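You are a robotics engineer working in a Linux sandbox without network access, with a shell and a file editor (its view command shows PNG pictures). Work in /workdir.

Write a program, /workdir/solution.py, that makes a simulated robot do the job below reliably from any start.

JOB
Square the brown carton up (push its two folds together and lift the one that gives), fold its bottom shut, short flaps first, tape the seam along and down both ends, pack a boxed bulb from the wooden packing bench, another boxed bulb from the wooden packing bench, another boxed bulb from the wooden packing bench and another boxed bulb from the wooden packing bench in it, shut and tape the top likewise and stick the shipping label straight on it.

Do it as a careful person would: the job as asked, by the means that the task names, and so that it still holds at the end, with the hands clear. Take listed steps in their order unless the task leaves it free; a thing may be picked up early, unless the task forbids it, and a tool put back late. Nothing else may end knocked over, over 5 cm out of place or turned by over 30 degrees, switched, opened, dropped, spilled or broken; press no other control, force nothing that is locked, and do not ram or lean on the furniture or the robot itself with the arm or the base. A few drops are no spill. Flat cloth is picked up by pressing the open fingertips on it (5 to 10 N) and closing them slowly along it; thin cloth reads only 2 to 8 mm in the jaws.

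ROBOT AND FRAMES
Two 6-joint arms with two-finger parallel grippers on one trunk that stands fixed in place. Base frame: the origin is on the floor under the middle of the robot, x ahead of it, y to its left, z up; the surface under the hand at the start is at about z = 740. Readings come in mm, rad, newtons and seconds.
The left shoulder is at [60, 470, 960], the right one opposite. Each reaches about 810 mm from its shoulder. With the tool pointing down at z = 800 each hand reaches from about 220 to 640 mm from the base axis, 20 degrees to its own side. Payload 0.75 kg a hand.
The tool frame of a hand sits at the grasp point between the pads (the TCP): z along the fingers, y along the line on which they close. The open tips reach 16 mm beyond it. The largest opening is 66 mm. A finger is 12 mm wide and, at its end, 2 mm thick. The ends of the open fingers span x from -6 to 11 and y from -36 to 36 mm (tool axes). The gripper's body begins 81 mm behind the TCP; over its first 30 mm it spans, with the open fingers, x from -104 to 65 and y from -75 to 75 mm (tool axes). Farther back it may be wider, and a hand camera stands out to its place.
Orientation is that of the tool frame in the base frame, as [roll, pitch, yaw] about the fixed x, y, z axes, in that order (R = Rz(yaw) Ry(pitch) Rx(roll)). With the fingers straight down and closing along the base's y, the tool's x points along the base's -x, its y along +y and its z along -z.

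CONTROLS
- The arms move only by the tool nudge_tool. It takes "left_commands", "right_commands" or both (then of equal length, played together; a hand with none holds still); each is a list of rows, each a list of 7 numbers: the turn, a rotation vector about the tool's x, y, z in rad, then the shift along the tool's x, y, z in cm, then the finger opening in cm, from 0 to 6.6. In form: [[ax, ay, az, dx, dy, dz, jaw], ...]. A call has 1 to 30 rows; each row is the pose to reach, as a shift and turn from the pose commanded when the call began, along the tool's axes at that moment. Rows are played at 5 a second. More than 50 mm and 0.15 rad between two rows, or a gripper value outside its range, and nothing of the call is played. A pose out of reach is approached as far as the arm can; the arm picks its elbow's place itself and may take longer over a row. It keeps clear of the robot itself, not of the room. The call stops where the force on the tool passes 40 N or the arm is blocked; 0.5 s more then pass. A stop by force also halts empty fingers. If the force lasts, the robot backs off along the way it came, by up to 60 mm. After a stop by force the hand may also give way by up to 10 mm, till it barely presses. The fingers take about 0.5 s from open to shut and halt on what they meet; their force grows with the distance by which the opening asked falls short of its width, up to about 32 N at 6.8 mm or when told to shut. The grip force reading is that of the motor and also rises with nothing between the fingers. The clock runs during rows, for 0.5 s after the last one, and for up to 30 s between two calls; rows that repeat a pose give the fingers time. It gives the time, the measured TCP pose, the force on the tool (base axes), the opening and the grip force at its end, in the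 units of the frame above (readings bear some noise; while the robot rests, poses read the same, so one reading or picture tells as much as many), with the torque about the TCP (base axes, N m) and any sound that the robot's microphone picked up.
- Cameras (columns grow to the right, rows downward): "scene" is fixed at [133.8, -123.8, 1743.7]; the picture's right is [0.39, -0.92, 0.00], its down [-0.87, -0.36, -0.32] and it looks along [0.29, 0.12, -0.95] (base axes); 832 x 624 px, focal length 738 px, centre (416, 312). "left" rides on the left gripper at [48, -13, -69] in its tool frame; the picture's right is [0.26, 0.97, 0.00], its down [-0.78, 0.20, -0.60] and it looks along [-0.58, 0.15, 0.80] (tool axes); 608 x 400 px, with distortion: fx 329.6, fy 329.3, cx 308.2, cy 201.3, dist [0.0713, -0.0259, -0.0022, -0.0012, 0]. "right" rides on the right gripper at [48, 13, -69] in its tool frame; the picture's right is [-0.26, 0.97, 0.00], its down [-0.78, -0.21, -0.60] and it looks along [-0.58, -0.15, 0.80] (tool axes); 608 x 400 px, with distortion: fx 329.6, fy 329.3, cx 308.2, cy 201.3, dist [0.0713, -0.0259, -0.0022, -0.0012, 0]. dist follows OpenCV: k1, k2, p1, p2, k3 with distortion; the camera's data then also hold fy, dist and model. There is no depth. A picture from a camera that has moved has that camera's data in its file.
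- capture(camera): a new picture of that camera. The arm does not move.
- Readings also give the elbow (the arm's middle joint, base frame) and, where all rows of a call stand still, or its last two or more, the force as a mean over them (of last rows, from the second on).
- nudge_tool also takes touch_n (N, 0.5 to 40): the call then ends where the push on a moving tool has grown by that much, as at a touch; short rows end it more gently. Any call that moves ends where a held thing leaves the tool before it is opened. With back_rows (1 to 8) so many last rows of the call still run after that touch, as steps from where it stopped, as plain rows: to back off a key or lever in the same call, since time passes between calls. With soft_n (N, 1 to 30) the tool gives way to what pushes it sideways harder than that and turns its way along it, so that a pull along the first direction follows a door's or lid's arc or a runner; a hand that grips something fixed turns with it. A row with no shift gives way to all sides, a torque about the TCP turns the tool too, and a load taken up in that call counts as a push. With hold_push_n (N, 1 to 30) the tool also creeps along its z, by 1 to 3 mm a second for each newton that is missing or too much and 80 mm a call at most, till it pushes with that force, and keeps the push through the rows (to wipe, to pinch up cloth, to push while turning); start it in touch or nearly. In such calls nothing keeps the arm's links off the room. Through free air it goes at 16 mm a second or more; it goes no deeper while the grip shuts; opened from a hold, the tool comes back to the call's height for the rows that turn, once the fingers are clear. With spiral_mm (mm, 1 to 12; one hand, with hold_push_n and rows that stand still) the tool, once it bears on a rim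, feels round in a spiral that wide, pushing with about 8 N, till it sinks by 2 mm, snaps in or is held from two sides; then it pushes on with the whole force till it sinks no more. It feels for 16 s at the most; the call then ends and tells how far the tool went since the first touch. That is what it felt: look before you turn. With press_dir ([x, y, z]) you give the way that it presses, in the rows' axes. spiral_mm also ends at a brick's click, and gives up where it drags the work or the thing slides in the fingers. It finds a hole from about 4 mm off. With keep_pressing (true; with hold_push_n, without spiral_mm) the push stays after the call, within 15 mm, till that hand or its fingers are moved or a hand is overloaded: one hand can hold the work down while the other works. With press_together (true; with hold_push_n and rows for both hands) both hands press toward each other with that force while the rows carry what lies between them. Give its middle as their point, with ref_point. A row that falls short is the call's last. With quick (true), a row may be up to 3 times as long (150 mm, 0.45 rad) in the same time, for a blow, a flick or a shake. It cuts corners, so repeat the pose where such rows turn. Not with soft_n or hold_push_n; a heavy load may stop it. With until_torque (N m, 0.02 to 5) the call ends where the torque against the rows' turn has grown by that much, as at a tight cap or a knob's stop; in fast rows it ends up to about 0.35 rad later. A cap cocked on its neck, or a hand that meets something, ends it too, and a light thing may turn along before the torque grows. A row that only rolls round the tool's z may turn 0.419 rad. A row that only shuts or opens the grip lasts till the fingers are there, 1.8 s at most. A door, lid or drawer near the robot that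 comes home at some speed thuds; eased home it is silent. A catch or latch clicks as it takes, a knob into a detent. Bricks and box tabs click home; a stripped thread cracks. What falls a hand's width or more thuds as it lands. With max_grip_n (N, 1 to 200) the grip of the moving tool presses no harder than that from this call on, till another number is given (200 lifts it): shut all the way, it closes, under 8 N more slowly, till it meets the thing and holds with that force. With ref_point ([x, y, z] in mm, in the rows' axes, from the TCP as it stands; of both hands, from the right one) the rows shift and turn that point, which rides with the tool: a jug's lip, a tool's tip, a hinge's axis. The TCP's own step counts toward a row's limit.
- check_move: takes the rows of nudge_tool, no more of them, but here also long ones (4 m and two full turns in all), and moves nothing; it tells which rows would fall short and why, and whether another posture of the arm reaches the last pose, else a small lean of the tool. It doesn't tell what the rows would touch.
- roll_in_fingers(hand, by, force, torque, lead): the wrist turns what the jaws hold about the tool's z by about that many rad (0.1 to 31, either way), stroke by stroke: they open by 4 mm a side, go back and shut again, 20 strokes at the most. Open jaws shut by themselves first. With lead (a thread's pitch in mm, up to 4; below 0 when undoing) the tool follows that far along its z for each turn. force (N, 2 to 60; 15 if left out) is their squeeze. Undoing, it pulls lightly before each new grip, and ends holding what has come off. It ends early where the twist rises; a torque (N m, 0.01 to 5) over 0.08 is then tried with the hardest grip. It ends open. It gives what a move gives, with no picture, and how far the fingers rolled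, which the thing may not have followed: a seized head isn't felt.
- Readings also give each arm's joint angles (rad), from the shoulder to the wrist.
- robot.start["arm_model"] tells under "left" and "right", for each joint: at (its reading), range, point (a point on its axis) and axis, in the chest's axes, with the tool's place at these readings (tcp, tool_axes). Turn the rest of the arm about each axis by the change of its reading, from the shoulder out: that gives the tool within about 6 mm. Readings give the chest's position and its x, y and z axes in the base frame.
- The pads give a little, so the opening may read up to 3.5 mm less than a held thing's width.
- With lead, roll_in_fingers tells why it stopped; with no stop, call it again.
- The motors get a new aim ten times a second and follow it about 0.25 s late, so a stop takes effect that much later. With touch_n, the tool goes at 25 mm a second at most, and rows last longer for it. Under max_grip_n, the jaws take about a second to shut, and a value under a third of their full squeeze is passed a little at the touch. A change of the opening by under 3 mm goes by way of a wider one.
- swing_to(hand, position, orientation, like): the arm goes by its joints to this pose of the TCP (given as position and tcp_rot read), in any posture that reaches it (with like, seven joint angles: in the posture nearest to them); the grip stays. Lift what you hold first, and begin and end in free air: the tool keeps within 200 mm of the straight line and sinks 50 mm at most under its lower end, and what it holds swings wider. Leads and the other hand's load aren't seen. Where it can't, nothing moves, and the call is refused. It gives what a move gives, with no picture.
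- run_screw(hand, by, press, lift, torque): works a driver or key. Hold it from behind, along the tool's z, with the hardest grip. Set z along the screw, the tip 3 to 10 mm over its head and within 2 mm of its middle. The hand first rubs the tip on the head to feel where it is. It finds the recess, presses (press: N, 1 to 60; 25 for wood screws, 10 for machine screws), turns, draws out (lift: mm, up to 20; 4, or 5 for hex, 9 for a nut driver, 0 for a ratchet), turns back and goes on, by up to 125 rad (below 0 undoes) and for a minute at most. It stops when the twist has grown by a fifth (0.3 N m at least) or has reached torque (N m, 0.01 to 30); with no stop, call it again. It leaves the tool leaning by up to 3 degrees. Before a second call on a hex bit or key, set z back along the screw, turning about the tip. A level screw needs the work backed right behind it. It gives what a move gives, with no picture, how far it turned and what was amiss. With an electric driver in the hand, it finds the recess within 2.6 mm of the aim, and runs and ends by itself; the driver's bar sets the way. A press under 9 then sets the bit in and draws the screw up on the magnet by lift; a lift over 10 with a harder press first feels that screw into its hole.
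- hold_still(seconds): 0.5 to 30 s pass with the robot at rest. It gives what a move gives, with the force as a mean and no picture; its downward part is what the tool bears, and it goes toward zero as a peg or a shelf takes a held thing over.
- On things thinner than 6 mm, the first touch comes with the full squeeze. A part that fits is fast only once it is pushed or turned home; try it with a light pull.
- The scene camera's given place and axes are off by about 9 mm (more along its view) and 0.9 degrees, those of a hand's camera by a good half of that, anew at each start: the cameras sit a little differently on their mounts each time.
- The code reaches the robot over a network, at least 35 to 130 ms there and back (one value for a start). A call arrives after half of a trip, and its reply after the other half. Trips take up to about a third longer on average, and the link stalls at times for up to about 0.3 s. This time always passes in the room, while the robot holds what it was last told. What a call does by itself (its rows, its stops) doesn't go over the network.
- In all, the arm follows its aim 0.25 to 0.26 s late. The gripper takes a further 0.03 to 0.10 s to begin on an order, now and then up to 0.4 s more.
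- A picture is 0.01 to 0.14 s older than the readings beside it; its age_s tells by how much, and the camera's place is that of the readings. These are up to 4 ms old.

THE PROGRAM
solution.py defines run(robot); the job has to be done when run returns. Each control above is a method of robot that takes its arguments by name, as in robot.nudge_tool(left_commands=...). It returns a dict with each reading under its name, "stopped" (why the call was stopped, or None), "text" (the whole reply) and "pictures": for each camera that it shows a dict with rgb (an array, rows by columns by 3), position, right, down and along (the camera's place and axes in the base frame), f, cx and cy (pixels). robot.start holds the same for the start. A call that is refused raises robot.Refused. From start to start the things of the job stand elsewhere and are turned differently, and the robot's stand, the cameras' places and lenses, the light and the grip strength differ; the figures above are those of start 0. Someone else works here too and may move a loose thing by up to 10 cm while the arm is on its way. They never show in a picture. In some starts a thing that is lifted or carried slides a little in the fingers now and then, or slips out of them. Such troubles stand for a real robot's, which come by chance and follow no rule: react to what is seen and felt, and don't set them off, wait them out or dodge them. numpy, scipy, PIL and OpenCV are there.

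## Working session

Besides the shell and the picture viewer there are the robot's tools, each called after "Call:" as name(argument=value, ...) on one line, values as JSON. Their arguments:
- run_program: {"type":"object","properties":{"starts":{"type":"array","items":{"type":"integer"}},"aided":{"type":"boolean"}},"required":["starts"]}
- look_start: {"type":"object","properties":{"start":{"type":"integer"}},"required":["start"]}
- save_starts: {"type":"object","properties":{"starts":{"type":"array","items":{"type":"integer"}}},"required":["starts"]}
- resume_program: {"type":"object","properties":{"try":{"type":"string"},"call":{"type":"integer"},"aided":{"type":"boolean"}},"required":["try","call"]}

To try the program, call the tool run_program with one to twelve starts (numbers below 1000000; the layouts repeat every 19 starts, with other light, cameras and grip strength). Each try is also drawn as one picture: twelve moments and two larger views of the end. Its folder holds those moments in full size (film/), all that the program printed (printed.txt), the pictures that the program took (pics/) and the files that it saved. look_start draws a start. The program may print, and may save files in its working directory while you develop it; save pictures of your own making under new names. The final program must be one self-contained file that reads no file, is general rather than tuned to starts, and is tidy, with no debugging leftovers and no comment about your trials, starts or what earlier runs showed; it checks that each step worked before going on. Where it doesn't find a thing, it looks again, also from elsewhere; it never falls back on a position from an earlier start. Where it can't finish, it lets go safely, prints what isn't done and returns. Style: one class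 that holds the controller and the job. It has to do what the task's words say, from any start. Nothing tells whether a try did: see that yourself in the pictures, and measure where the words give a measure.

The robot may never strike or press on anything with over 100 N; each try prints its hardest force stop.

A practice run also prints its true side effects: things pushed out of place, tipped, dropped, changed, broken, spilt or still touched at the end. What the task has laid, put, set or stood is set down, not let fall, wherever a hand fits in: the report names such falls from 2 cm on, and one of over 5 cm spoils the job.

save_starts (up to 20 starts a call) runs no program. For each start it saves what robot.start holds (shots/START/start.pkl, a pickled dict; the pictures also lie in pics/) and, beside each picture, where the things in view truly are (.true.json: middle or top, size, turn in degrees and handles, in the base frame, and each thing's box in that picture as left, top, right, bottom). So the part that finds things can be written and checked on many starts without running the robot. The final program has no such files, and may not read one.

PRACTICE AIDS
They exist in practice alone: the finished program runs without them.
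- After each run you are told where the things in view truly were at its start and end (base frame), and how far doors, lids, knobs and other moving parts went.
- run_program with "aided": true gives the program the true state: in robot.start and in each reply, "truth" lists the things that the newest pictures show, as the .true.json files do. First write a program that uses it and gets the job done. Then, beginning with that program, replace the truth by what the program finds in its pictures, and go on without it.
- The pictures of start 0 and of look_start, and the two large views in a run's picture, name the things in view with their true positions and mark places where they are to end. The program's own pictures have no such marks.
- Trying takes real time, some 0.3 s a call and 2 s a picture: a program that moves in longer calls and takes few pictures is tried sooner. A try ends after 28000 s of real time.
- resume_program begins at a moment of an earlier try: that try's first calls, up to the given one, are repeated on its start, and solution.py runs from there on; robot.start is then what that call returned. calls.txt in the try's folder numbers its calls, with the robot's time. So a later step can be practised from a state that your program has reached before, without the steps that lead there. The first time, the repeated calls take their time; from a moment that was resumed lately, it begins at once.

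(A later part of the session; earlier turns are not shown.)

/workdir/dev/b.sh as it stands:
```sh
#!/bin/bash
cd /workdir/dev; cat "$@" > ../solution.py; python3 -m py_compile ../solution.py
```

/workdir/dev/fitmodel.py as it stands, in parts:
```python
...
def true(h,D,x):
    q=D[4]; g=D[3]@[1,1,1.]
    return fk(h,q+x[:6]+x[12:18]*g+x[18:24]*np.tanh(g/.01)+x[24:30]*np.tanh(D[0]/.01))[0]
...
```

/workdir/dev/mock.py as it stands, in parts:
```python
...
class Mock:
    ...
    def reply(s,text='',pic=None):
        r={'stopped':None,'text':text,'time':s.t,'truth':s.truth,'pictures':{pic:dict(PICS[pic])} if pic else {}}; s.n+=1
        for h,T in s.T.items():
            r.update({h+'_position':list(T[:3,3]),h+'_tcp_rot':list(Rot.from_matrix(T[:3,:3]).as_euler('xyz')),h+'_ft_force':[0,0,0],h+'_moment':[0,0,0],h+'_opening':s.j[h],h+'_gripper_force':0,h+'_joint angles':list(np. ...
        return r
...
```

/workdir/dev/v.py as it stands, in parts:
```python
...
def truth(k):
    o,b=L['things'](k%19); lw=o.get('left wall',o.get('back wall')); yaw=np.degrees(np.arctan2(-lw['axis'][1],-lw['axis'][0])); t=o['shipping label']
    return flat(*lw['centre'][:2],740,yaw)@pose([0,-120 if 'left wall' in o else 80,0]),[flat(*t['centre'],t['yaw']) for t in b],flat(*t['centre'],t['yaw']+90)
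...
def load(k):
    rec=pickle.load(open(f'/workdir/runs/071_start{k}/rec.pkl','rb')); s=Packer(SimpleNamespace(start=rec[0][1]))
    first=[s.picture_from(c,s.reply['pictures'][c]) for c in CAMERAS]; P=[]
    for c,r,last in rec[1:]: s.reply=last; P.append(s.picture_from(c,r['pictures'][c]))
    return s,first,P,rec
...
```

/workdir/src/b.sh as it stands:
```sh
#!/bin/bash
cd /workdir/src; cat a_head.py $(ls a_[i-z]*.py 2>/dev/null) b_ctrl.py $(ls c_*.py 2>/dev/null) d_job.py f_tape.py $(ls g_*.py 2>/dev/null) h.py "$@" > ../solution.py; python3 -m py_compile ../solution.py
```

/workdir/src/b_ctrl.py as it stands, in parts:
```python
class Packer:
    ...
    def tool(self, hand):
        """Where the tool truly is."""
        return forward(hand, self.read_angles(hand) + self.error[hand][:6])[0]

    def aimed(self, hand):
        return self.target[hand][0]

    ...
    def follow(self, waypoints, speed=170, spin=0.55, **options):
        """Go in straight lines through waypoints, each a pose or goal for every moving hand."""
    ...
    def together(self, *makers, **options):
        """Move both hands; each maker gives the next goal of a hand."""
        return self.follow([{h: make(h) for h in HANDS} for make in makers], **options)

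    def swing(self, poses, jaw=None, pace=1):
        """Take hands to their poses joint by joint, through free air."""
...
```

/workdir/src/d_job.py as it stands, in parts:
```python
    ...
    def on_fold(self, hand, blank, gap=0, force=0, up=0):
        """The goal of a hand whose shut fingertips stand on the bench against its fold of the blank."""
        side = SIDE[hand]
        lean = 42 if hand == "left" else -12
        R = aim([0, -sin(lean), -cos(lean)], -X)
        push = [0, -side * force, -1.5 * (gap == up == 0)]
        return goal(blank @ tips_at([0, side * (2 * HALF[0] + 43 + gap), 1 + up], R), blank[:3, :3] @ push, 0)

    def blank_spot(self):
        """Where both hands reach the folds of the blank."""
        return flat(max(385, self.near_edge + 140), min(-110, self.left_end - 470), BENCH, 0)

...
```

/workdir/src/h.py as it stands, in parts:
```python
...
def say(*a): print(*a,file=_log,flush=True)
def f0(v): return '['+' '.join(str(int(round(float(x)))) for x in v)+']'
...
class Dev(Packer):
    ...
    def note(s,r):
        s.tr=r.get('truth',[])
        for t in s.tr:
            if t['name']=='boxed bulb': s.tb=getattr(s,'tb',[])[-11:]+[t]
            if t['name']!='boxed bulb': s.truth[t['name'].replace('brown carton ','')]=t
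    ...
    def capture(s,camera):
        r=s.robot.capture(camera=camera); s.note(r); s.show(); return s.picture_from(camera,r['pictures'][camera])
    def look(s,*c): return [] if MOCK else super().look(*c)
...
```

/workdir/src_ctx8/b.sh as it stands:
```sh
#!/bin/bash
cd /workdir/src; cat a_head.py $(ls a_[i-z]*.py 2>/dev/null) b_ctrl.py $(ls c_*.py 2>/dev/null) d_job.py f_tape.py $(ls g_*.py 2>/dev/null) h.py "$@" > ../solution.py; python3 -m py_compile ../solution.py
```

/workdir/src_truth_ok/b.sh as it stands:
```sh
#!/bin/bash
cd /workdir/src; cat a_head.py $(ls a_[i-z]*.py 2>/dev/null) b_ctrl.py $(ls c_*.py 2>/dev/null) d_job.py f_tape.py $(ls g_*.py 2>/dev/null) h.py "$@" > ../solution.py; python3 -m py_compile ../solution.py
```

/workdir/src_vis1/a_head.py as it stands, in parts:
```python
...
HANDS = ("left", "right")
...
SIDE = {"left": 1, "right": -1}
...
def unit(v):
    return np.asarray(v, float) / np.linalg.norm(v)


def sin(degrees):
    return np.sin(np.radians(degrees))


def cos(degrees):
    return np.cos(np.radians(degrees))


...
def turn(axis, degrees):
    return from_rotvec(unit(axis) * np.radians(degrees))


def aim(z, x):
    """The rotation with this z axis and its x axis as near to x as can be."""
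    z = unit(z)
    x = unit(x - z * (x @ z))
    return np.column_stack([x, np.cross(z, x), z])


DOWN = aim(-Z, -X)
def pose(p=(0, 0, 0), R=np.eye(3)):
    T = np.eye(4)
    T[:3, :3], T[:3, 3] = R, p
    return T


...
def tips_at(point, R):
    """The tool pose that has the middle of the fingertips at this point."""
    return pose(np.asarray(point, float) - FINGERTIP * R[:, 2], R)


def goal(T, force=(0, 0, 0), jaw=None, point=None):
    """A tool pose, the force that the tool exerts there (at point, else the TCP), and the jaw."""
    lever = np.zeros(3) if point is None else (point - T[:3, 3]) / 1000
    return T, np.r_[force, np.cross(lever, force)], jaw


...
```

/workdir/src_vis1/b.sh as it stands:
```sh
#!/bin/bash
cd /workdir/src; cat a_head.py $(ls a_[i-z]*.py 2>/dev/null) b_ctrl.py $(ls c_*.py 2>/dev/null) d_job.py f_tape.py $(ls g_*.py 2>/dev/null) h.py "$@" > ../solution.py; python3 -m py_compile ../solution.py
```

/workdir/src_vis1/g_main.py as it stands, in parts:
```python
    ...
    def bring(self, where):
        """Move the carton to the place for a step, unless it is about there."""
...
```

```bash
cd /workdir/src; cat a_shapes.py; cat ../dev/sm.py; cat /tmp/w1.py; cat ../dev/m.py
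```

```text
# ---------------------------------------------------------------------- what the things look like
# A shape is a list of parallelograms, whose sides show as edges and which hide what lies behind
# them, and a list of spots, each a point and the colour that it has.

def sheet(x0, x1, y0, y1, z=0):
    return np.array([[x0, y0, z], [x1, y0, z], [x1, y1, z], [x0, y1, z]], float)


def lines(*points):
    return [np.array([a, b, b, a], float) for a, b in zip(points, points[1:])]


def circle(x, y, z, radius):
    return lines(*[[x + radius * cos(a), y + radius * sin(a), z] for a in range(0, 361, 20 if radius > 20 else 45)])


def block(half, middle=(0, 0, 0)):
    return [np.roll(sheet(-1, 1, -1, 1, side), axis, 1) * half + middle for axis in range(3) for side in (-1, 1)]


def spots(colour, xs, ys, z):
    return [(x, y, z, colour) for x in xs for y in ys]


def bench_shape():
    return lines([0, -800, 0], [0, 0, 0], [400, 0, 0]), spots(BROWN, (10, 20), range(-300, 0, 29), 0)


def blank_shape():
    half = (lines([0, 200.5, 5], [55, 200.5, 5]) + lines([57, 197, 7], [132, 197, 7])
            + lines([132.5, 195, 9], [132.5, 43, 11], [57, 43, 11.5])
            + lines([57, 37, 12.5], [136.5, 37, 12.5], [136.5, -197, 12], [57, -197, 12])
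            + lines([55, -201.5, 10], [0, -201.5, 10]))
    return half + [quad * [-1, 1, 1] for quad in half], spots(BROWN, (-125, -60, 60, 125), range(-185, 186, 74), 10)


def carton_shape(shear, bottom, *top):
    """The walls and flaps. top tells how far the near, far, right and left flaps are folded in."""
    quads = []
    for (axis, side), folded in zip(product((0, 1), (-1, 1)), top):
        out, along = side * np.eye(3)[axis], np.eye(3)[1 - axis]
        middle, crease = out * (HALF[axis] + CARD / 2), HALF[2] - 4 * axis
        quads.append(middle + sheet(-1, 1, -1, 1) @ [along * (HALF[1 - axis] + 1), Z * crease, out])
        for up, angle in ((Z, folded), (-Z, bottom)):
            reach = FLAP * (up * cos(angle) - out * sin(angle))
            hinge = middle + up * (crease + CARD / 2 * sin(angle)) - out * CARD / 2 * sin(angle)
            quads.append(hinge + sheet(-1, 1, 0, 1) @ [along * (HALF[1 - axis] - 3), reach, out])
    return np.array(quads) @ [[cos(shear), sin(shear), 0], Y, Z], []


def bulb_shape():
    around = spots(BROWN, (-52, 52), (-16, 0, 16), -24) + spots(BROWN, range(-36, 37, 24), (-31, 31), -24)
    return block(BULB - 0.3), around + spots(WHITE, range(-18, 19, 9), range(-20, 21, 10), 24)


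def label_shape(ground=DARK):
    around = spots(ground, range(-25, 66, 15), (-48, 48), -2) + spots(ground, (67,), (-30, -10, 10, 30), -2)
    return [sheet(-57, 57, -38, 38)], around + spots(WHITE, range(-50, 51, 20), (-33, -11, 11, 33), 0)


def gun_shape():
    roll = circle(-104.5, 60.7, 24.3, 54.3) + circle(-104.5, 60.7, 25, 38.3) + circle(0, 0, 25, 10.5)
    red = spots(RED, (-124, -104, -84), (40, 60, 80), 26) + spots(RED, range(-285, -170, 12), (34,), 15)
    return roll + block([64.5, 9.7, 14.4], [-228.5, 34, 0]), red


def held_gun_shape(*grasp):
    """The gun in the tool's frame."""
    T = inverse(gun_grasp(*grasp))
    quads, red = map(np.array, gun_shape())
    return place(T, quads), np.c_[place(T, red[:, :3]), red[:, 3]]


def thing(shape, T, spread=FLAT, more=()):
    """A shape at about this pose. spread tells how far off that may be, and its further measures."""
    return SimpleNamespace(shape=shape, guess=T, more=np.array(more, float), spread=np.array(spread, float),
                           change=np.zeros(len(spread)))


def pose_of(thing, change=None):
    change = thing.change if change is None else change
    return pose(thing.guess[:3, 3] + change[:3], from_rotvec(change[3:6]) @ thing.guess[:3, :3])


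def outline(thing, change=None):
    """A thing's parallelograms and spots in the base frame."""
    change = thing.change if change is None else change
    quads, colours = thing.shape(*thing.more + change[6:])
    T, colours = pose_of(thing, change), np.reshape(colours, (-1, 4))
    return place(T, quads), np.c_[place(T, colours[:, :3]), colours[:, 3]]


def edge_samples(quads, spacing):
    """Points along all sides, each as the numbers of two corners and its share of the way between."""
    corners = quads.reshape(-1, 3)
    first = np.arange(len(corners))
    second = first - first % 4 + (first + 1) % 4
    once = np.unique(np.round(corners[first] + corners[second], 1), axis=0, return_index=True)[1]
    counts = np.round(np.linalg.norm(corners[first] - corners[second], axis=1)[once] / spacing + 0.3).astype(int)
    shares = np.concatenate([(np.arange(count) + 0.5) / max(count, 1) for count in counts])
    return np.repeat(first[once], counts), np.repeat(second[once], counts), shares[:, None]


def unhidden(points, eye, quads):
    """Which points have none of the parallelograms between themselves and the eye."""
    sides = quads[:, [1, 3]] - quads[:, :1]
    normals = np.cross(sides[:, 0], sides[:, 1])
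    solid = np.linalg.norm(normals, axis=1) > 1
    sides, origins, normals = sides[solid], quads[solid, 0], normals[solid]
    normals /= np.linalg.norm(normals, axis=1)[:, None]
    height, eye_height = ((points[:, None] - origins) * normals).sum(2), ((eye - origins) * normals).sum(1)
    share = height / (height - eye_height + 1e-9)
    hits = points[:, None] + share[..., None] * (eye - points)[:, None] - origins
    inside = (np.abs(np.einsum("pqi,qij->pqj", hits, np.linalg.pinv(sides)) - 0.5) < 0.5).all(2)
    return ~(inside & (height * np.sign(eye_height) < -1.5)).any(1)


# ---------------------------------------------------------------------- pictures

def given_pose(data):
    return pose(data["position"], aim(data["along"], np.array(data["right"])))


def develop(picture):
    """Work out where a picture has edges of each direction, and each colour."""
    tone = cv2.GaussianBlur(picture.rgb.astype(np.float32), (0, 0), 0.9)
    across, down = (cv2.Sobel(tone, cv2.CV_32F, k, 1 - k) / 8 / (tone + 30) for k in (1, 0))
    layers = []
    for angle in np.arange(DIRECTIONS) * 180 / DIRECTIONS:
        c, s = np.float32(cos(angle)), np.float32(sin(angle))
        edge = np.linalg.norm(across * c + down * s, axis=2) - 1.5 * np.linalg.norm(down * c - across * s, axis=2)
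        edge = cv2.dilate(np.clip(edge / CLEAR_EDGE, 0, 1) * picture.free, np.ones((3, 3)))
        layers.append(cv2.GaussianBlur(edge, (0, 0), 1.2) - cv2.blur(edge, (21, 21)))
    red, green, blue = np.moveaxis(tone + 1, 2, 0)
    light = np.percentile(red[picture.free], 75)
    colours = ((blue > 0.66 * red) & (red > 0.75 * light),
               (blue < 0.66 * red) & (green > 0.6 * red) & (red > 40),
               (green < 0.62 * red) & (blue > 0.7 * green) & (red > 60),
               (red < 0.55 * light) & (blue > 0.9 * red))
    layers += [cv2.blur(colour.astype(np.float32), (3, 3)) - 0.5 for colour in colours]
    picture.tone, picture.layers = tone, (np.array(layers) * picture.free * 100).astype(np.int8)
    return picture


def pixels(picture, points):
    """Where points, given in the camera's frame, appear in the picture."""
    return points[..., :2] / np.maximum(points[..., 2:], 1) * picture.focus + picture.centre


def read(picture, image, at, *layer):
    """The image's values at these pixels. Its rim stands for all that lies outside."""
    column, row = (np.clip(at[..., k] + 0.5, 0, picture.free.shape[1 - k] - 1).astype(int) for k in (0, 1))
    return image[(*layer, row, column)]


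def in_view(picture, quads, blinds, spacing):
    """The points along the edges, whether the picture can show them, and the way across each edge."""
    first, second, share = edge_samples(quads, spacing)
    corners = quads.reshape(-1, 3)
    points = corners[first] * (1 - share) + corners[second] * share
    seen = place(inverse(picture.pose), [points, points + 0.01 * (corners[second] - corners[first])])
    along = np.diff(pixels(picture, seen), axis=0)[0] + 1e-9
    across = along[:, ::-1] * [1, -1] / np.linalg.norm(along, axis=1)[:, None]
    shown = unhidden(points, picture.pose[:3, 3], blinds) & (seen[0, :, 2] > 40)
    return (first[shown], second[shown], share[shown]), points[shown], across[shown]


def agreement(picture, outlines, moves):
    """How well the picture shows the outlines after each of these moves, and of how many points."""
    quads, colours = (np.vstack(part) for part in zip(*outlines))
    _, points, across = in_view(picture, quads, quads, 12)
    colours = colours[unhidden(colours[:, :3], picture.pose[:3, 3], quads)]
    direction = np.round(np.arctan2(across[:, 1], across[:, 0]) / np.pi * DIRECTIONS) % DIRECTIONS
    layer = np.r_[direction, colours[:, 3]].astype(int)
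    points = np.vstack([np.r_[points, colours[:, :3]].T, np.ones(len(layer))]).astype(np.float32)
    seen = (inverse(picture.pose) @ moves)[:, :3].astype(np.float32) @ points
    return read(picture, picture.layers, pixels(picture, seen.transpose(0, 2, 1)), layer).sum(1) / 100


def colour_share(picture, item):
    """What share of a thing's spots has the right colour in the picture."""
    quads, colours = outline(item)
    colours = colours[unhidden(colours[:, :3], picture.pose[:3, 3], quads)]
    at = pixels(picture, place(inverse(picture.pose), colours[:, :3]))
    matches = read(picture, picture.layers, at, colours[:, 3].astype(int)) > 0
    return matches.sum() / max(read(picture, picture.free, at).sum(), 1)


def nearest_edges(picture, at, across, width):
    """For each pixel, how far across the likeliest edge lies, and how clear it is (0 to 1)."""
    steps = np.arange(-width - 2, width + 3)
    strip = steps[:, None, None] * across[:, None, None] + [[-2], [0], [2]] * (across[:, ::-1] * [1, -1])[:, None, None]
    grid = (at[:, None, None] + strip).reshape(len(at), -1, 2).astype(np.float32)
    profile = cv2.remap(picture.tone, grid, None, cv2.INTER_LINEAR).reshape(len(at), -1, 3, 3).mean(2)
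    slope = np.linalg.norm((profile[:, 2:] - profile[:, :-2]) / (profile.mean(1, keepdims=True) + 30), axis=2) / 2
    before, here, after = slope[:, :-2], slope[:, 1:-1], slope[:, 2:]
    clear = np.clip(here / CLEAR_EDGE - 0.2, 0, 1) * (here >= before) * (here > after)
    clear *= read(picture, picture.free, grid[:, 7:-6:3])
    best = np.arange(len(at)), np.argmax(clear * here ** 0.3 * np.exp(-(steps[2:-2] / width) ** 2), axis=1)
    peak = steps[2:-2] + np.clip((after - before) / (2 * (2 * here - before - after) + 1e-9), -0.5, 0.5)
    return peak[best], clear[best]


import sys,glob,re
# anomalies of a run
for d in sorted(glob.glob(f'/workdir/runs/{sys.argv[1]}_*')):
    if len(sys.argv)>2 and d.split('start')[1] not in sys.argv[2:]: continue
    L=open(d+'/log.txt').read().split('\n'); print('#',d.split('/')[-1]); step=''; first=True
    for l in L:
        if l.startswith('=='):
            step=l.split()[1]; first=True
            if 'end' in l.split()[1]: print(l)
            continue
        m=re.search(r'fit ([\d.]+)',l); bad=False
        if l.startswith(('RETREAT','FAILED','ABORT')) or 'STOP' in l or '>>' in l and l.strip()!='>> heard: snap' or 'fits' in l or 'shows False' in l or 'hand False' in l or 'UNREACH' in l or re.match(r't\d',l): bad=True
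        if l.startswith('   confirm') and (float(m[1])<.78 or float(l.split()[-1])<.78): bad=True
        if l.startswith('   locate'):
            if first and float(m[1])<.64: bad=True
            first=False
        else: first=True
        if l.startswith('   hover'):
            w=l.replace('[',' ').replace(']',' ').split()
            if float(w[6])>float(w[2])+2: bad=True
        if bad: print(' ',step,l.strip().replace('<run_path>.Mishap: ','')[:170])
exec(open('/workdir/dev/v.py').read())
def state(run,t=1e9):
    S=pickle.load(open(f'/workdir/runs/{run}/states.pkl','rb')); s=Packer(SimpleNamespace(start=pickle.load(open(f'/workdir/shots/10/start.pkl','rb'))))
    s.__dict__.update(pickle.loads(S[max(k for k in S if k<=t)])); return s
def pic(s,run,n): return develop(filepic(s,glob.glob(f'/workdir/runs/{run}/pics/{n:03d}_*.png')[0]))
def nums(R,c): return [int(os.path.basename(f)[:3]) for f in sorted(glob.glob(f'/workdir/runs/{R}/pics/*{c}.png'))]
#!/usr/bin/env python3
import sys,glob,os
from PIL import Image, ImageDraw
# m.py run cols scale crop|- ids... (ids: number, 'all', 'scene', 'left', 'right', or a file name in the run)
run,cols,sc,crop=sys.argv[1],int(sys.argv[2]),float(sys.argv[3]),sys.argv[4]
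d=sorted(glob.glob(f'/workdir/runs/{run}_*'))[0] if run!='last' else sorted(glob.glob('/workdir/runs/*'))[-1]
if os.path.exists('/tmp/m.png'): os.remove('/tmp/m.png')
fs=[]
for i in sys.argv[5:]:
    if i.isdigit(): fs+=glob.glob(f'{d}/pics/{int(i):03d}_*.png')
    elif i=='all': fs+=sorted(glob.glob(f'{d}/pics/*.png'))
    elif i in('scene','left','right'): fs+=sorted(glob.glob(f'{d}/pics/*{i}.png'))
    else: fs+=sorted(glob.glob(f'{d}/{i}'))
ims=[]
for f in fs:
    im=Image.open(f).convert('RGB')
    if f.endswith(('_left.png','_right.png')): im=im.rotate(180)
    elif crop!='-': im=im.crop(tuple(int(x) for x in crop.split(',')))
    im=im.resize((int(im.width*sc),int(im.height*sc)),Image.LANCZOS)
    ImageDraw.Draw(im).text((3,3),f.split('/')[-1],fill=(255,255,0)); ims.append(im)
w=max(i.width for i in ims); h=max(i.height for i in ims)
W=Image.new('RGB',(w*min(cols,len(ims)),h*((len(ims)+cols-1)//cols)))
for j,im in enumerate(ims): W.paste(im,((j%cols)*w,(j//cols)*h))
W.save('/tmp/m.png'); print(W.size)
```

```bash
cd /workdir; sed -n '/== 5/,$p' runs/076_start14/log.txt | cut -c1-220 | head -50; ls runs/076_start14 runs/076_start14/film; cat dev/call.sh; cat src/t2.py
```

```text
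== 5 square the carton up 228.6
   hover likeliest:1639 45 [0 0] far 45 [0 0]
   T: carton[408 -36 742]y-90t0
   T: rbf=0 rtf=0
   locate blank_ (410 -117 -0) z 740 d [11 -7] [] fit 0.99 596
   locate blank_ (410 -117 -0) z 740 d [-32 53] [] fit 0.99 596
   hover likeliest:1639 57 [0 0] far 57 [0 0]
t271.4 square:1043 l [402 109 753] e[2 5 0] F[-1 1 1] j0.0 | r [416 -286 878] e[19 -131 -34] F[1 1 1] j0.0
   STOP stopped in row 17 (right hand): the arm was blocked; the commanded pose is now the measured one
RETREAT <run_path>.Mishap: the arm was stopped ['square:1043', 'follow:560', 'play:1588', 'play:536']
   T: carton[413 -37 742]y-89t0
   locate carton (359 -24 -3) z 822 d [-40 6] [4 0 0 0 0 0] fit 0.39 1108
   locate blank_ (417 -118 1) z 740 d [17 -8] [] fit 0.99 525
   hover likeliest:1639 59 [0 0] far 59 [0 0]
t313.6 square:1043 l [399 106 753] e[0 2 0] F[-2 2 3] j0.0 | r [415 -288 877] e[18 -133 -35] F[1 1 1] j0.0
   STOP stopped in row 17 (right hand): the arm was blocked; the commanded pose is now the measured one
RETREAT <run_path>.Mishap: the arm was stopped ['square:1043', 'follow:560', 'play:1588', 'play:536']
   T: carton[405 -39 742]y-87t0
   locate carton (416 -28 4) z 822 d [16 2] [6 0 0 0 0 0] fit 0.37 1124
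   locate blank_ (411 -120 2) z 740 d [11 -10] [] fit 0.99 527
   hover likeliest:1639 60 [0 0] far 60 [0 0]
t355.7 square:1043 l [397 103 753] e[-3 -1 0] F[0 1 3] j0.0 | r [416 -291 873] e[19 -136 -39] F[1 0 2] j0.0
   STOP stopped in row 16 (right hand): the arm was blocked (hand on something outside); the commanded pose is now the measured one
RETREAT <run_path>.Mishap: the arm was stopped ['square:1043', 'follow:560', 'play:1588', 'play:536']
   T: carton[403 -55 742]y-86t0
   locate carton (363 -2 -0) z 822 d [-37 28] [3 0 0 0 0 0] fit 0.32 1119
   locate blank_ (409 -131 4) z 740 d [10 -21] [] fit 0.95 532
   hover likeliest:1639 60 [0 -4] far 60 [0 -4]
t397.8 square:1043 l [395 102 753] e[-5 -2 0] F[0 0 2] j0.0 | r [416 -293 872] e[19 -137 -40] F[1 1 0] j0.0
   STOP stopped in row 16 (right hand): the arm was blocked (hand on something outside); the commanded pose is now the measured one
RETREAT <run_path>.Mishap: the arm was stopped ['square:1043', 'follow:560', 'play:1588', 'play:536']
ABORT SystemError('too many retreats')

runs/076_start14:
calls.txt
film
film.png
log.txt
pics
printed.txt
solution.py
states.pkl

runs/076_start14/film:
00_0s.png
01_22s.png
02_46s.png
03_78s.png
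04_99s.png
05_141s.png
06_165s.png
07_208s.png
08_250s.png
09_300s.png
10_342s.png
11_399s.png
#!/bin/bash
# call.sh NNN_startK step -> call number at which that step begins
cd /workdir/runs/$1; t=$(grep -E "^== $2 " log.txt | tail -1 | awk '{print $NF}'); awk -v t=$t '$2<=t+0.05{n=$0} END{print n}' calls.txt
def go(s):
    s.held=gun_grasp(75); rec=[]
    def mv(h,*g,**k): rec.extend((h,x[0] if isinstance(x,tuple) else x) for x in g)
    s.move=mv; s.swing=lambda d,**k:rec.extend(d.items()); s.carton=np.eye(4); s.park=lambda *a:0; s.run_tape()
    rec+=[('left',s.on_top(0,70,90,-1,80)[0])]+[(h,s.on_end_wall(h,pose([0,0,70]),(10*Z,Z,55),35)[0]) for h in HANDS]
    GP=np.array([[-101+53*cos(a),60.5+53*sin(a),z] for a in range(0,360,30) for z in (-28,28)])
    for edge in (240,265,290):
      for y in (-200,-215,-230):
        R=[]
        for x in [round(.55*edge+228)]:
            for yaw in range(36,56,2):
                m={}; B=flat(x,y,876,yaw)
                for h in HANDS:
                    d=[600-np.linalg.norm(place(B@T,-199.7*Z)-[60,470*SIDE[h],960]) for g,T in rec if g==h]; m[h+str(np.argmin(d))]=min(d)
                P=np.vstack([np.vstack([place(flat(x,y,z,yaw)@T,hand_points(22)),place(flat(x,y,z,yaw)@T@inverse(s.held),GP)]) for g,T in rec[:3] for z in (876,796)])
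                m['leaf']=np.maximum(edge+305+(P[:,2]-740)*.358-P[:,0],P[:,2]-1005).min()
                C=place(B,[[a,b,0] for a in(-82,82) for b in (-122,122)]); m['foot']=C[:,0].min()-edge+80
                R.append((min(m.values()),x,yaw,{k:round(v) for k,v in m.items()}))
        R.sort(key=lambda r:-r[0]); print(edge,y,R[0][1:])
```

```bash
cd /workdir; for k in 0 1 3 6 9 10 14 16 17; do python3 - <<E
import json,glob
for f in glob.glob('/workdir/shots/$k/pics/*scene*.true.json'):
    J=json.load(open(f)); J=J if isinstance(J,list) else J.get('things',J)
    print($k,[(t['name'].replace('brown carton ',''),t.get('now'),t['centre'][2]) for t in J if 'wall' in t['name']])
E
done; dev/call.sh 076_start14 5; tail -12 runs/076_start14/calls.txt; awk '$2>228 && $2<275' runs/076_start14/calls.txt
```

```text
0 [('left wall', 2.0, 748.0), ('back wall', 178.0, 751.0)]
1 [('left wall', 2.0, 748.0), ('back wall', 178.0, 751.0)]
3 [('left wall', 2.0, 748.0), ('back wall', 178.0, 751.0)]
6 [('left wall', 2.0, 748.0), ('back wall', 178.0, 751.0), ('right wall', 2.0, 745.0)]
9 [('left wall', 2.0, 748.0), ('back wall', 178.0, 751.0)]
10 [('left wall', 2.0, 748.0), ('back wall', 178.0, 751.0)]
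14 [('left wall', 2.0, 748.0), ('back wall', 178.0, 751.0)]
16 [('left wall', 2.0, 748.0)]
17 [('left wall', 2.0, 748.0), ('back wall', 178.0, 751.0)]
126 228.6 s nudge_tool
208 376.9 s capture
209 383.4 s nudge_tool
210 384.4 s hold_still
211 384.4 s capture
212 386.6 s nudge_tool
213 388.9 s nudge_tool
214 390.1 s nudge_tool
215 391.4 s nudge_tool
216 394.2 s nudge_tool
217 397.8 s nudge_tool
218 398.6 s swing_to
219 399.3 s swing_to
126 228.6 s nudge_tool
127 231.6 s nudge_tool
128 232.6 s hold_still
129 232.6 s capture
130 234.7 s nudge_tool
131 236.4 s nudge_tool
132 238.4 s nudge_tool
133 240.5 s nudge_tool
134 247.1 s nudge_tool
135 248.6 s nudge_tool
136 249.6 s hold_still
137 249.6 s capture
138 249.8 s capture
139 250.0 s capture
140 256.9 s nudge_tool
141 257.9 s hold_still
142 257.9 s capture
143 260.2 s nudge_tool
144 262.4 s nudge_tool
145 263.3 s nudge_tool
146 264.7 s nudge_tool
147 267.4 s nudge_tool
148 271.4 s nudge_tool
149 272.1 s swing_to
150 272.9 s swing_to
151 273.6 s swing_to
```

```bash
cd /workdir/src; cat > t3.py <<'E'
RESUME='076_start14'
def go(s):
    s.QUIET=False; s.bring(s.blank_spot)
    lying=s.blank; blank=s.blank_spot()
    folds=lambda b,gap=0,force=0,up=0: (lambda h: s.on_fold(h,b,gap,force,up))
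    def raised(angle, force):
        R = turn(Y, -np.interp(angle, [30, 85], [0, 28])) @ turn(X, np.interp(angle, [20, 85], [12, -18])) @ DOWN
        fold = np.array([0, -40 - 160 * cos(angle), 7 + 160 * sin(angle)])
        return goal(blank @ pose(fold - R @ [0, 7, 4], R), force, 0)
    def across(angle,f):
        force = f * unit([0, 240 + 160 * cos(angle), -160 * sin(angle)])
        return {"left": s.on_fold("left", blank, force=force[1]), "right": raised(angle, force - Z)}
    s.swing({h: folds(lying, 16, up=90)(h)[0] for h in HANDS}, 0)
    s.together(folds(lying, 16, up=12), speed=100)
    s.together(folds(lying, 14), folds(lying), folds(lying, force=6), speed=25)
    s.together(folds(blank, force=6), speed=60, spin=0.15)
    s.together(folds(blank, force=17)); s.look('left','right','scene')
    for a,f in ((3,18),(6,18),(10,18),(10,22),(10,26),(10,30),(15,30),(15,34)):
        s.follow([across(a,f)],speed=20); say(a,f); s.look('right','scene')
    s.look('left')
E
./b.sh t3.py
```

```text
(no output)
```

Call:
resume_program(try="076_start14", call=126, aided=true)

```text
start 14: the program ran to its end; ended at 286 s after 56 calls; force stops 0; side effects: bulb carton is still touched; bulb carton left is still touched; picture: runs/077_start14/film.png
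truly, at the start (base frame, mm): brown carton middle [440.0, -90.0, 742.0], turned -90.0 degrees; boxed bulb middle [353.0, 120.0, 764.0], turned 3.0 degrees; brown carton inside top [390.0, -90.0, 823.0], turned -90.0 degrees; boxed bulb middle [536.0, 111.0, 764.0], turned -102.0 degrees; boxed bulb middle [485.0, 214.0, 764.0], turned 5.0 degrees; boxed bulb middle [359.0, 215.0, 764.0], turned -4.0 degrees; shipping label middle [625.0, 165.0, 815.0], turned -90.0 degrees; brown carton left bottom flap middle [348.0, -50.0, 748.0], turned to 0.0 degrees (shut 90.0, open 0.0); brown carton front bottom flap middle [344.0, -90.0, 742.0], turned to 0.0 degrees (shut 90.0, open 0.0); brown carton back bottom flap middle [344.0, -250.0, 751.0], turned to 0.0 degrees (shut 90.0, open 0.0); brown carton left wall middle [440.0, -50.0, 748.0], turned to 2.0 degrees (shut 90.0, open 0.0); brown carton back wall middle [440.0, -250.0, 751.0], turned to 178.0 degrees (shut 90.0, open 0.0); label feeder middle [651.0, 165.0, 777.0], turned -90.0 degrees; brown carton left top flap middle [532.0, -50.0, 748.0], turned to 0.0 degrees (shut 90.0, open 0.0); brown carton front top flap middle [536.0, -90.0, 742.0], turned to 0.0 degrees (shut 90.0, open 0.0); brown carton back top flap middle [536.0, -250.0, 751.0], turned to 0.0 degrees (shut 90.0, open 0.0)
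truly, at the end (base frame, mm): brown carton middle [394.0, -43.0, 743.0], turned -88.0 degrees; boxed bulb middle [290.0, 383.0, 764.0], turned 91.0 degrees; brown carton inside top [345.0, -45.0, 824.0], turned -88.0 degrees; boxed bulb middle [363.0, 383.0, 764.0], turned 91.0 degrees; boxed bulb middle [437.0, 383.0, 764.0], turned 91.0 degrees; boxed bulb middle [510.0, 383.0, 764.0], turned 90.0 degrees; shipping label middle [625.0, 165.0, 815.0], turned -90.0 degrees; brown carton left wall middle [393.0, -3.0, 750.0], turned to 2.0 degrees (shut 90.0, open 0.0); brown carton back wall middle [400.0, -203.0, 751.0], turned to 178.0 degrees (shut 90.0, open 0.0); brown carton left bottom flap middle [300.0, -6.0, 750.0], turned to 0.0 degrees (shut 90.0, open 0.0); brown carton back bottom flap middle [304.0, -206.0, 751.0], turned to 0.1 degrees (shut 90.0, open 0.0); brown carton left top flap middle [485.0, 1.0, 749.0], turned to 0.1 degrees (shut 90.0, open 0.0); brown carton back top flap middle [496.0, -199.0, 751.0], turned to 0.1 degrees (shut 90.0, open 0.0); brown carton front bottom flap middle [298.0, -46.0, 743.0], turned to 0.3 degrees (shut 90.0, open 0.0); brown carton front top flap middle [490.0, -39.0, 743.0], turned to 0.2 degrees (shut 90.0, open 0.0); red tape gun middle [474.0, -498.0, 769.0], turned 5.0 degrees
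truly, parts that move: brown carton left bottom flap turns from 90 (shut) to 0 (open) degrees: 0 at the start, 0 to 0 on the way, 0 at the end; brown carton front bottom flap turns from 90 (shut) to 0 (open) degrees: 0 at the start, 0 to 0.3 on the way, 0.3 at the end; brown carton back bottom flap turns from 90 (shut) to 0 (open) degrees: 0 at the start, 0 to 0.1 on the way, 0.1 at the end; brown carton left wall turns from 90 (shut) to 0 (open) degrees: 2 at the start, 2 to 2 on the way, 2 at the end; brown carton back wall turns from 90 (shut) to 0 (open) degrees: 178 at the start, 178 to 178 on the way, 178 at the end; brown carton left top flap turns from 90 (shut) to 0 (open) degrees: 0 at the start, 0 to 0.1 on the way, 0.1 at the end; brown carton front top flap turns from 90 (shut) to 0 (open) degrees: 0 at the start, 0 to 0.2 on the way, 0.2 at the end; brown carton back top flap turns from 90 (shut) to 0 (open) degrees: 0 at the start, 0 to 0.1 on the way, 0.1 at the end
```

```bash
cd /workdir; cut -c1-170 runs/077_start14/log.txt; ls runs/077_start14/pics | tr '\n' ' '
```

```text
resume 228.6 228.6
t231.6 drag_blank:1008 r [440 -170 833] e[-2 1 0] F[-2 -1 0] j66.0
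   T: bbf=0 btf=0 carton[440 -90 742]y-90t0 fbf=0 ftf=0 label[625 165 815]y-90t0 lbf=0 ltf=0 lw=2
   hover likeliest:1639 44 [0 0] far 44 [0 0]
t234.7 drag_blank:1010 r [440 -170 777] e[-2 1 0] F[1 0 0] j66.0
t236.5 drag_blank:1011 r [441 -169 767] e[-1 2 4] F[-2 1 20] j65.5
t238.4 drag_blank:1013 r [418 -126 768] e[18 -16 5] F[1 -7 16] j65.5
t240.6 drag_blank:1014 r [398 -109 830] e[-2 1 -3] F[2 0 -2] j66.0
t247.2 bring:1438 l [385 215 1019] e[27 14 -21] F[1 0 -2] j66.0 | r [381 -394 1025] e[23 26 -15] F[3 1 2] j66.0
t248.5 bring:1438 l [358 200 1039] e[0 -1 -1] F[1 0 -2] j66.0 | r [359 -420 1040] e[0 0 0] F[3 1 1] j66.0
   T: carton[409 -38 742]y-89t0
   T: rbf=0 rtf=0
   locate blank_ (412 -119 0) z 740 d [12 -9] [] fit 1.0 595
   locate blank_ (412 -119 0) z 740 d [-30 51] [] fit 1.0 595
t256.7 go:1704 l [410 111 843] e[0 0 0] F[0 -1 1] j0.0 | r [411 -341 845] e[-2 1 -2] F[1 0 0] j0.0
t258.1 go:1705 l [412 111 767] e[2 1 2] F[-1 2 1] j0.0 | r [412 -342 768] e[-1 0 0] F[1 0 1] j0.0
t260.5 go:1706 l [412 95 753] e[2 1 0] F[-1 8 3] j0.0 | r [412 -322 756] e[-1 4 -1] F[-2 -7 1] j0.0
t261.4 go:1707 l [401 101 753] e[1 -3 0] F[3 2 -1] j0.0 | r [398 -315 755] e[-1 1 -2] F[3 -4 -1] j0.0
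t262.8 go:1708 l [399 102 753] e[0 -2 0] F[0 16 -2] j0.0 | r [398 -314 755] e[-2 2 -2] F[1 -17 -2] j0.0
   T: carton[399 -28 743]y-90t1
t265.2 go:1710 l [399 102 753] e[0 -2 0] F[2 18 -3] j0.0 | r [397 -314 755] e[-2 3 -3] F[1 -19 -3] j0.0
3 18
   T: carton[399 -28 744]y-90t1
t268.0 go:1710 l [399 102 753] e[-1 -2 0] F[2 18 -2] j0.0 | r [397 -314 763] e[-2 3 -3] F[2 -18 -3] j0.0
6 18
   T: carton[399 -28 746]y-90t0
t270.7 go:1710 l [399 102 753] e[-1 -2 0] F[2 16 -3] j0.0 | r [396 -313 774] e[-4 2 -3] F[0 -19 -3] j0.0
10 18
   T: carton[398 -28 750]y-90t2
t273.2 go:1710 l [398 102 753] e[-2 -2 0] F[0 24 -3] j0.0 | r [396 -313 775] e[-4 2 -3] F[0 -24 -1] j0.0
10 22
   T: carton[398 -27 750]y-90t2
t275.8 go:1710 l [399 102 754] e[-1 -1 1] F[1 28 0] j0.0 | r [397 -313 775] e[-3 2 -2] F[1 -29 0] j0.0
10 26
   T: carton[399 -29 742]y-90t0
t278.1 go:1710 l [394 96 754] e[-6 -7 1] F[0 0 0] j0.0 | r [395 -306 775] e[-5 9 -2] F[-2 0 0] j0.0
10 30
   T: carton[398 -34 742]y-90t0
t281.1 go:1710 l [394 96 755] e[-6 -8 2] F[0 0 0] j0.0 | r [394 -301 783] e[-6 11 -8] F[0 0 -3] j0.0
15 30
t283.6 go:1710 l [386 88 756] e[-14 -16 3] F[0 1 0] j0.0 | r [391 -294 785] e[-8 19 -6] F[0 0 -2] j0.0
15 34
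   T: carton[394 -43 742]y-88t0
   T: carton[394 -43 743]y-88t0
155_scene.json 155_scene.png 164_left.json 164_left.png 165_right.json 165_right.png 166_scene.json 166_scene.png 174_left.json 174_left.png 175_right.json 175_right.png 176_scene.json 176_scene.png 179_right.json 179_right.png 180_scene.json 180_scene.png 183_right.json 183_right.png 184_scene.json 184_scene.png 187_right.json 187_right.png 188_scene.json 188_scene.png 191_right.json 191_right.png 192_scene.json 192_scene.png 195_right.json 195_right.png 196_scene.json 196_scene.png 199_right.json 199_right.png 200_scene.json 200_scene.png 203_right.json 203_right.png 204_scene.json 204_scene.png 207_right.json 207_right.png 208_scene.json 208_scene.png 210_left.json 210_left.png 
```

```bash
cd /workdir; python3 dev/m.py 077 3 0.9 - 174 175 183 187 191 195
```

```text
(1641, 720)
```

View /tmp/m.png

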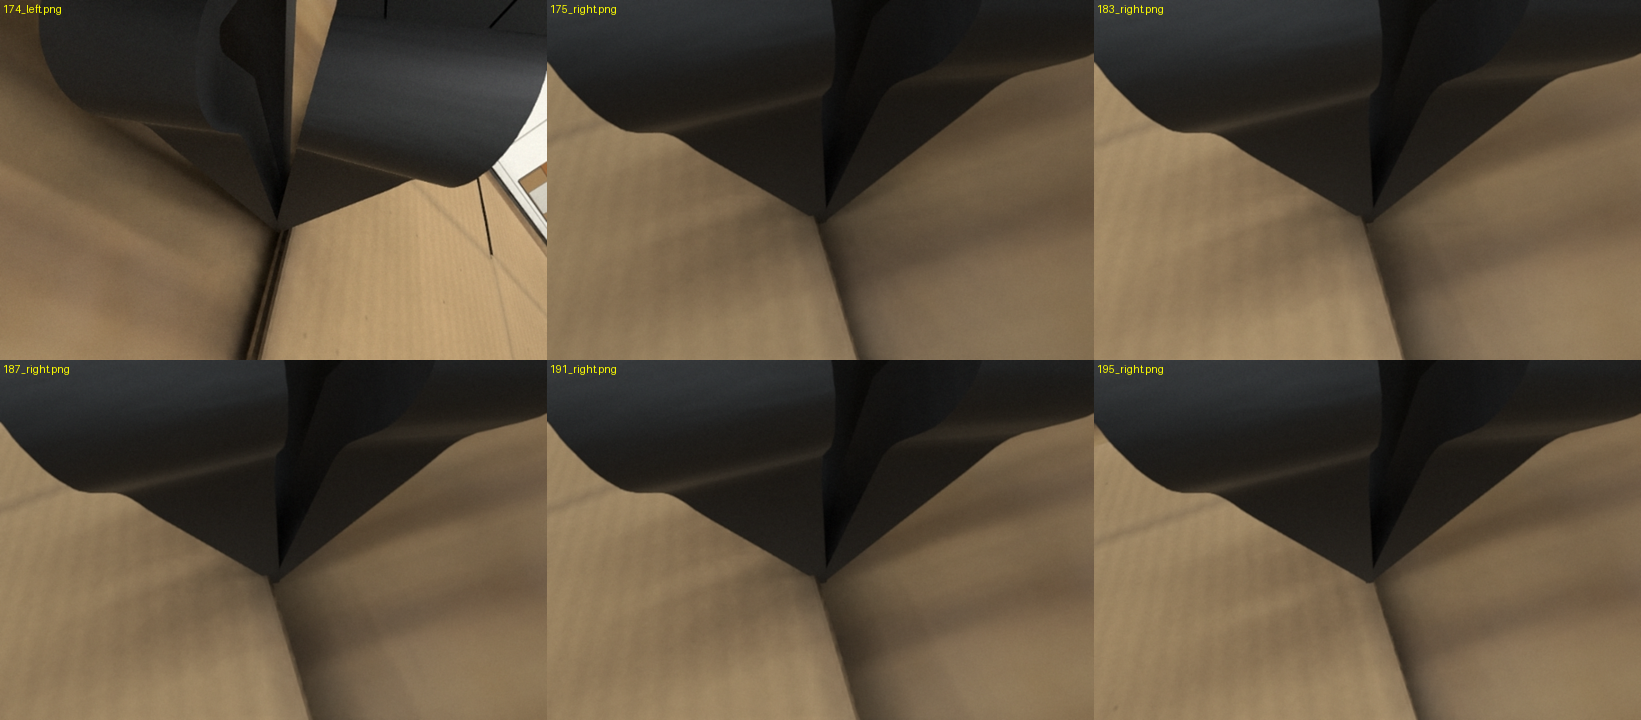

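```bash
cd /workdir/src; cat > t3.py <<'E'
RESUME='076_start14'
def go(s):
    s.bring(s.blank_spot); blank=s.blank
    off={h:0 for h in HANDS}
    def g(h,lean,gap=0,force=0,up=0,down=0):
        side=SIDE[h]; R=aim([0,-side*sin(lean),-cos(lean)],-X)
        return goal(blank@tips_at([0,side*(203+gap),2*sin(lean)+up+off[h]],R),blank[:3,:3]@[0,-side*force,-down],0)
    def lw():
        r=s.robot.capture(camera='scene'); s.note(r); return s.truth['left wall']['now'],s.truth['brown carton']['centre'][2]
    def rep(): return ' | '.join(f"e{(s.tool(h)[:3,3]-s.aimed(h)[:3,3]).round(1)} F{f0(s.reply[h+'_ft_force'])}" for h in HANDS)
    s.swing({'left':g('left',42,16,up=90)[0],'right':g('right',12,16,up=90)[0]},0)
    for ll,ul,lr,ur in ((42,1.5,12,0),(42,0,12,0),(42,0,25,0),(42,0,2,0),(42,0,42,7)):
        L={'left':ll,'right':lr}; off={h:0 for h in HANDS}
        s.together(lambda h:g(h,L[h],16,up=25),speed=100)
        s.together(lambda h:g(h,L[h],16,up=8),lambda h:g(h,L[h],16,up=-3),speed=20)
        say('touch',ll,ul,lr,ur,rep()); off={h:s.tool(h)[2,3]-s.aimed(h)[2,3]-3 for h in HANDS}
        U={'left':ul,'right':ur}
        s.together(lambda h:g(h,L[h],16,up=U[h]+.5),lambda h:g(h,L[h],0,up=U[h]),lambda h:g(h,L[h],0,6,up=U[h],down=(U[h]==0)*2),speed=25)
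        say('  6N',rep())
        for f in (10,14,18,22):
            s.follow([{'left':g('left',ll,0,f,ul,(ul==0)*3),'right':g('right',lr,-.6,f,ur+18,1)}],speed=20); a=lw(); say('  ',f,a,rep())
            if a[0]>3.5: break
        s.follow([{'left':g('left',ll,0,8,ul),'right':g('right',lr,0,8,ur)}],speed=20)
        s.together(lambda h:g(h,L[h],16,up=U[h]+1),speed=25); say('   rest',lw())
E
./b.sh t3.py
```

```text
(no output)
```

Call:
resume_program(try="076_start14", call=126, aided=true)

```text
start 14: the program ran to its end; ended at 317 s after 70 calls; force stops 0; side effects: none; picture: runs/078_start14/film.png
truly, at the start (base frame, mm): brown carton middle [440.0, -90.0, 742.0], turned -90.0 degrees; boxed bulb middle [353.0, 120.0, 764.0], turned 3.0 degrees; brown carton inside top [390.0, -90.0, 823.0], turned -90.0 degrees; boxed bulb middle [536.0, 111.0, 764.0], turned -102.0 degrees; boxed bulb middle [485.0, 214.0, 764.0], turned 5.0 degrees; boxed bulb middle [359.0, 215.0, 764.0], turned -4.0 degrees; shipping label middle [625.0, 165.0, 815.0], turned -90.0 degrees; brown carton left bottom flap middle [348.0, -50.0, 748.0], turned to 0.0 degrees (shut 90.0, open 0.0); brown carton front bottom flap middle [344.0, -90.0, 742.0], turned to 0.0 degrees (shut 90.0, open 0.0); brown carton back bottom flap middle [344.0, -250.0, 751.0], turned to 0.0 degrees (shut 90.0, open 0.0); brown carton left wall middle [440.0, -50.0, 748.0], turned to 2.0 degrees (shut 90.0, open 0.0); brown carton back wall middle [440.0, -250.0, 751.0], turned to 178.0 degrees (shut 90.0, open 0.0); label feeder middle [651.0, 165.0, 777.0], turned -90.0 degrees; brown carton left top flap middle [532.0, -50.0, 748.0], turned to 0.0 degrees (shut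 90.0, open 0.0); brown carton front top flap middle [536.0, -90.0, 742.0], turned to 0.0 degrees (shut 90.0, open 0.0); brown carton back top flap middle [536.0, -250.0, 751.0], turned to 0.0 degrees (shut 90.0, open 0.0)
truly, at the end (base frame, mm): brown carton middle [413.0, -38.0, 742.0], turned -88.0 degrees; boxed bulb middle [290.0, 383.0, 764.0], turned 91.0 degrees; brown carton inside top [364.0, -41.0, 823.0], turned -88.0 degrees; boxed bulb middle [363.0, 383.0, 764.0], turned 91.0 degrees; boxed bulb middle [437.0, 383.0, 764.0], turned 91.0 degrees; boxed bulb middle [510.0, 383.0, 764.0], turned 90.0 degrees; shipping label middle [625.0, 165.0, 815.0], turned -90.0 degrees; brown carton left wall middle [411.0, 2.0, 748.0], turned to 2.0 degrees (shut 90.0, open 0.0); brown carton right wall middle [422.0, -238.0, 745.0], turned to 2.0 degrees (shut 90.0, open 0.0); brown carton left bottom flap middle [319.0, -2.0, 748.0], turned to 0.0 degrees (shut 90.0, open 0.0); brown carton left top flap middle [504.0, 6.0, 748.0], turned to 0.0 degrees (shut 90.0, open 0.0); brown carton back wall middle [420.0, -198.0, 751.0], turned to 178.0 degrees (shut 90.0, open 0.0); red tape gun middle [474.0, -498.0, 769.0], turned 5.0 degrees; brown carton front bottom flap middle [317.0, -43.0, 742.0], turned to 0.1 degrees (shut 90.0, open 0.0); brown carton back bottom flap middle [324.0, -202.0, 751.0], turned to 0.0 degrees (shut 90.0, open 0.0); brown carton front top flap middle [509.0, -34.0, 742.0], turned to 0.2 degrees (shut 90.0, open 0.0)
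truly, parts that move: brown carton left bottom flap turns from 90 (shut) to 0 (open) degrees: 0 at the start, 0 to 0 on the way, 0 at the end; brown carton front bottom flap turns from 90 (shut) to 0 (open) degrees: 0 at the start, 0 to 0.1 on the way, 0.1 at the end; brown carton back bottom flap turns from 90 (shut) to 0 (open) degrees: 0 at the start, 0 to 0 on the way, 0 at the end; brown carton left wall turns from 90 (shut) to 0 (open) degrees: 2 at the start, 2 to 8.4 on the way, 2 at the end; brown carton back wall turns from 90 (shut) to 0 (open) degrees: 178 at the start, 171.6 to 178 on the way, 178 at the end; brown carton left top flap turns from 90 (shut) to 0 (open) degrees: 0 at the start, 0 to 0 on the way, 0 at the end; brown carton front top flap turns from 90 (shut) to 0 (open) degrees: 0 at the start, 0 to 0.2 on the way, 0.2 at the end; brown carton back top flap turns from 90 (shut) to 0 (open) degrees: 0 at the start, 0 to 0 on the way, 0 at the end
```

```bash
cd /workdir; cut -c1-170 runs/078_start14/log.txt | tail -45
```

```text
resume 228.6 228.6
   T: bbf=0 btf=0 fbf=0 ftf=0 label[625 165 815]y-90t0 lbf=0 ltf=0 lw=2 rbf=0
   hover likeliest:1639 44 [0 0] far 44 [0 0]
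   T: carton[409 -40 742]y-87t0 rtf=0
   locate blank_ (415 -120 3) z 740 d [16 -10] [] fit 0.99 584
   locate blank_ (415 -120 3) z 740 d [-27 50] [] fit 0.99 584
touch 42 1.5 12 0 e[1.5 0.5 2.6] F[-5 5 8] | e[-1.7 -0.2  1. ] F[-4 -3 10]
  6N e[-1.2 -2.1  0.2] F[-2 8 2] | e[-0.6  1.1  0.3] F[-5 -8 6]
   10 (2.0, 747.0) e[-0.2 -2.3  0.6] F[-3 14 3] | e[-0.8  1.  -1.6] F[0 -12 -2]
   14 (8.4, 742.0) e[-0.2 -2.2  0.6] F[-4 18 1] | e[-0.1  2.   0.1] F[3 -15 0]
   rest (2.0, 742.0)
touch 42 0 12 0 e[0.6 0.5 2.4] F[-6 5 7] | e[-3.3 -1.1  0.8] F[-5 -2 12]
  6N e[-7.5 -8.6  0.8] F[-1 4 2] | e[ 2.7 -5.7  0.2] F[-3 -11 9]
   10 (2.0, 746.0) e[-2.7 -3.8  0.3] F[-2 12 4] | e[ 0.2 -0.8 -2.2] F[0 -11 -2]
   14 (2.0, 747.0) e[-2.4 -3.6  0.3] F[-2 17 4] | e[ 0.9 -0.5 -0.8] F[0 -17 -1]
   18 (8.2, 742.0) e[-1.8 -3.5  0.1] F[-4 22 6] | e[ 1.   0.2 -0.3] F[1 -21 0]
   rest (2.0, 742.0)
touch 42 0 25 0 e[1.  0.9 2.6] F[-6 6 9] | e[-3.6 -0.9  0.9] F[-6 -3 9]
  6N e[-0.3 -1.4 -0.1] F[-1 8 4] | e[-0.7  4.2  0.1] F[-2 -7 2]
   10 (2.0, 747.0) e[ 0.3 -1.4 -0. ] F[-1 11 3] | e[-0.9  3.8 -0.8] F[2 -10 -3]
   14 (2.0, 747.0) e[ 0.1 -1.2 -0.1] F[-3 20 4] | e[-1.9  4.1 -0. ] F[1 -16 -1]
   18 (2.0, 747.0) e[ 0.4 -1.5 -0.1] F[-1 21 3] | e[-1.7  3.7  0.2] F[3 -20 -2]
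   22 (2.0, 747.0) e[ 0.4 -1.4 -0.2] F[-4 26 2] | e[-1.9  3.7  0.4] F[1 -26 -1]
   rest (2.0, 742.0)
touch 42 0 2 0 e[1.1 0.6 2.6] F[-5 5 7] | e[1.4 1.  1.4] F[-3 -2 6]
  6N e[-2.2 -2.9  0.1] F[-2 7 3] | e[ 0.9 -2.7 -0.1] F[-1 -9 6]
   10 (2.0, 746.0) e[-1.1 -2.6 -0.1] F[-2 13 6] | e[ 0.6 -2.3 -2.4] F[1 -12 -2]
   14 (2.0, 747.0) e[-0.8 -2.5 -0. ] F[-2 18 5] | e[ 1.3 -2.  -1.6] F[1 -18 -3]
   18 (8.2, 742.0) e[-0.7 -2.3 -0.2] F[-2 23 3] | e[ 1.4 -1.1 -0.6] F[1 -21 0]
   rest (2.0, 742.0)
touch 42 0 42 7 e[0.8 0.4 2.4] F[-5 4 7] | e[ 0.4 -1.3  0.8] F[-4 -2 6]
  6N e[ 1.4 -0.   0.2] F[-2 8 4] | e[-2.9  4.4 -0.2] F[2 -6 0]
   10 (4.1, 745.0) e[ 1.  -0.8  0.2] F[-1 11 3] | e[-4.7  4.1 -1.2] F[2 -9 -3]
   rest (2.0, 742.0)
```

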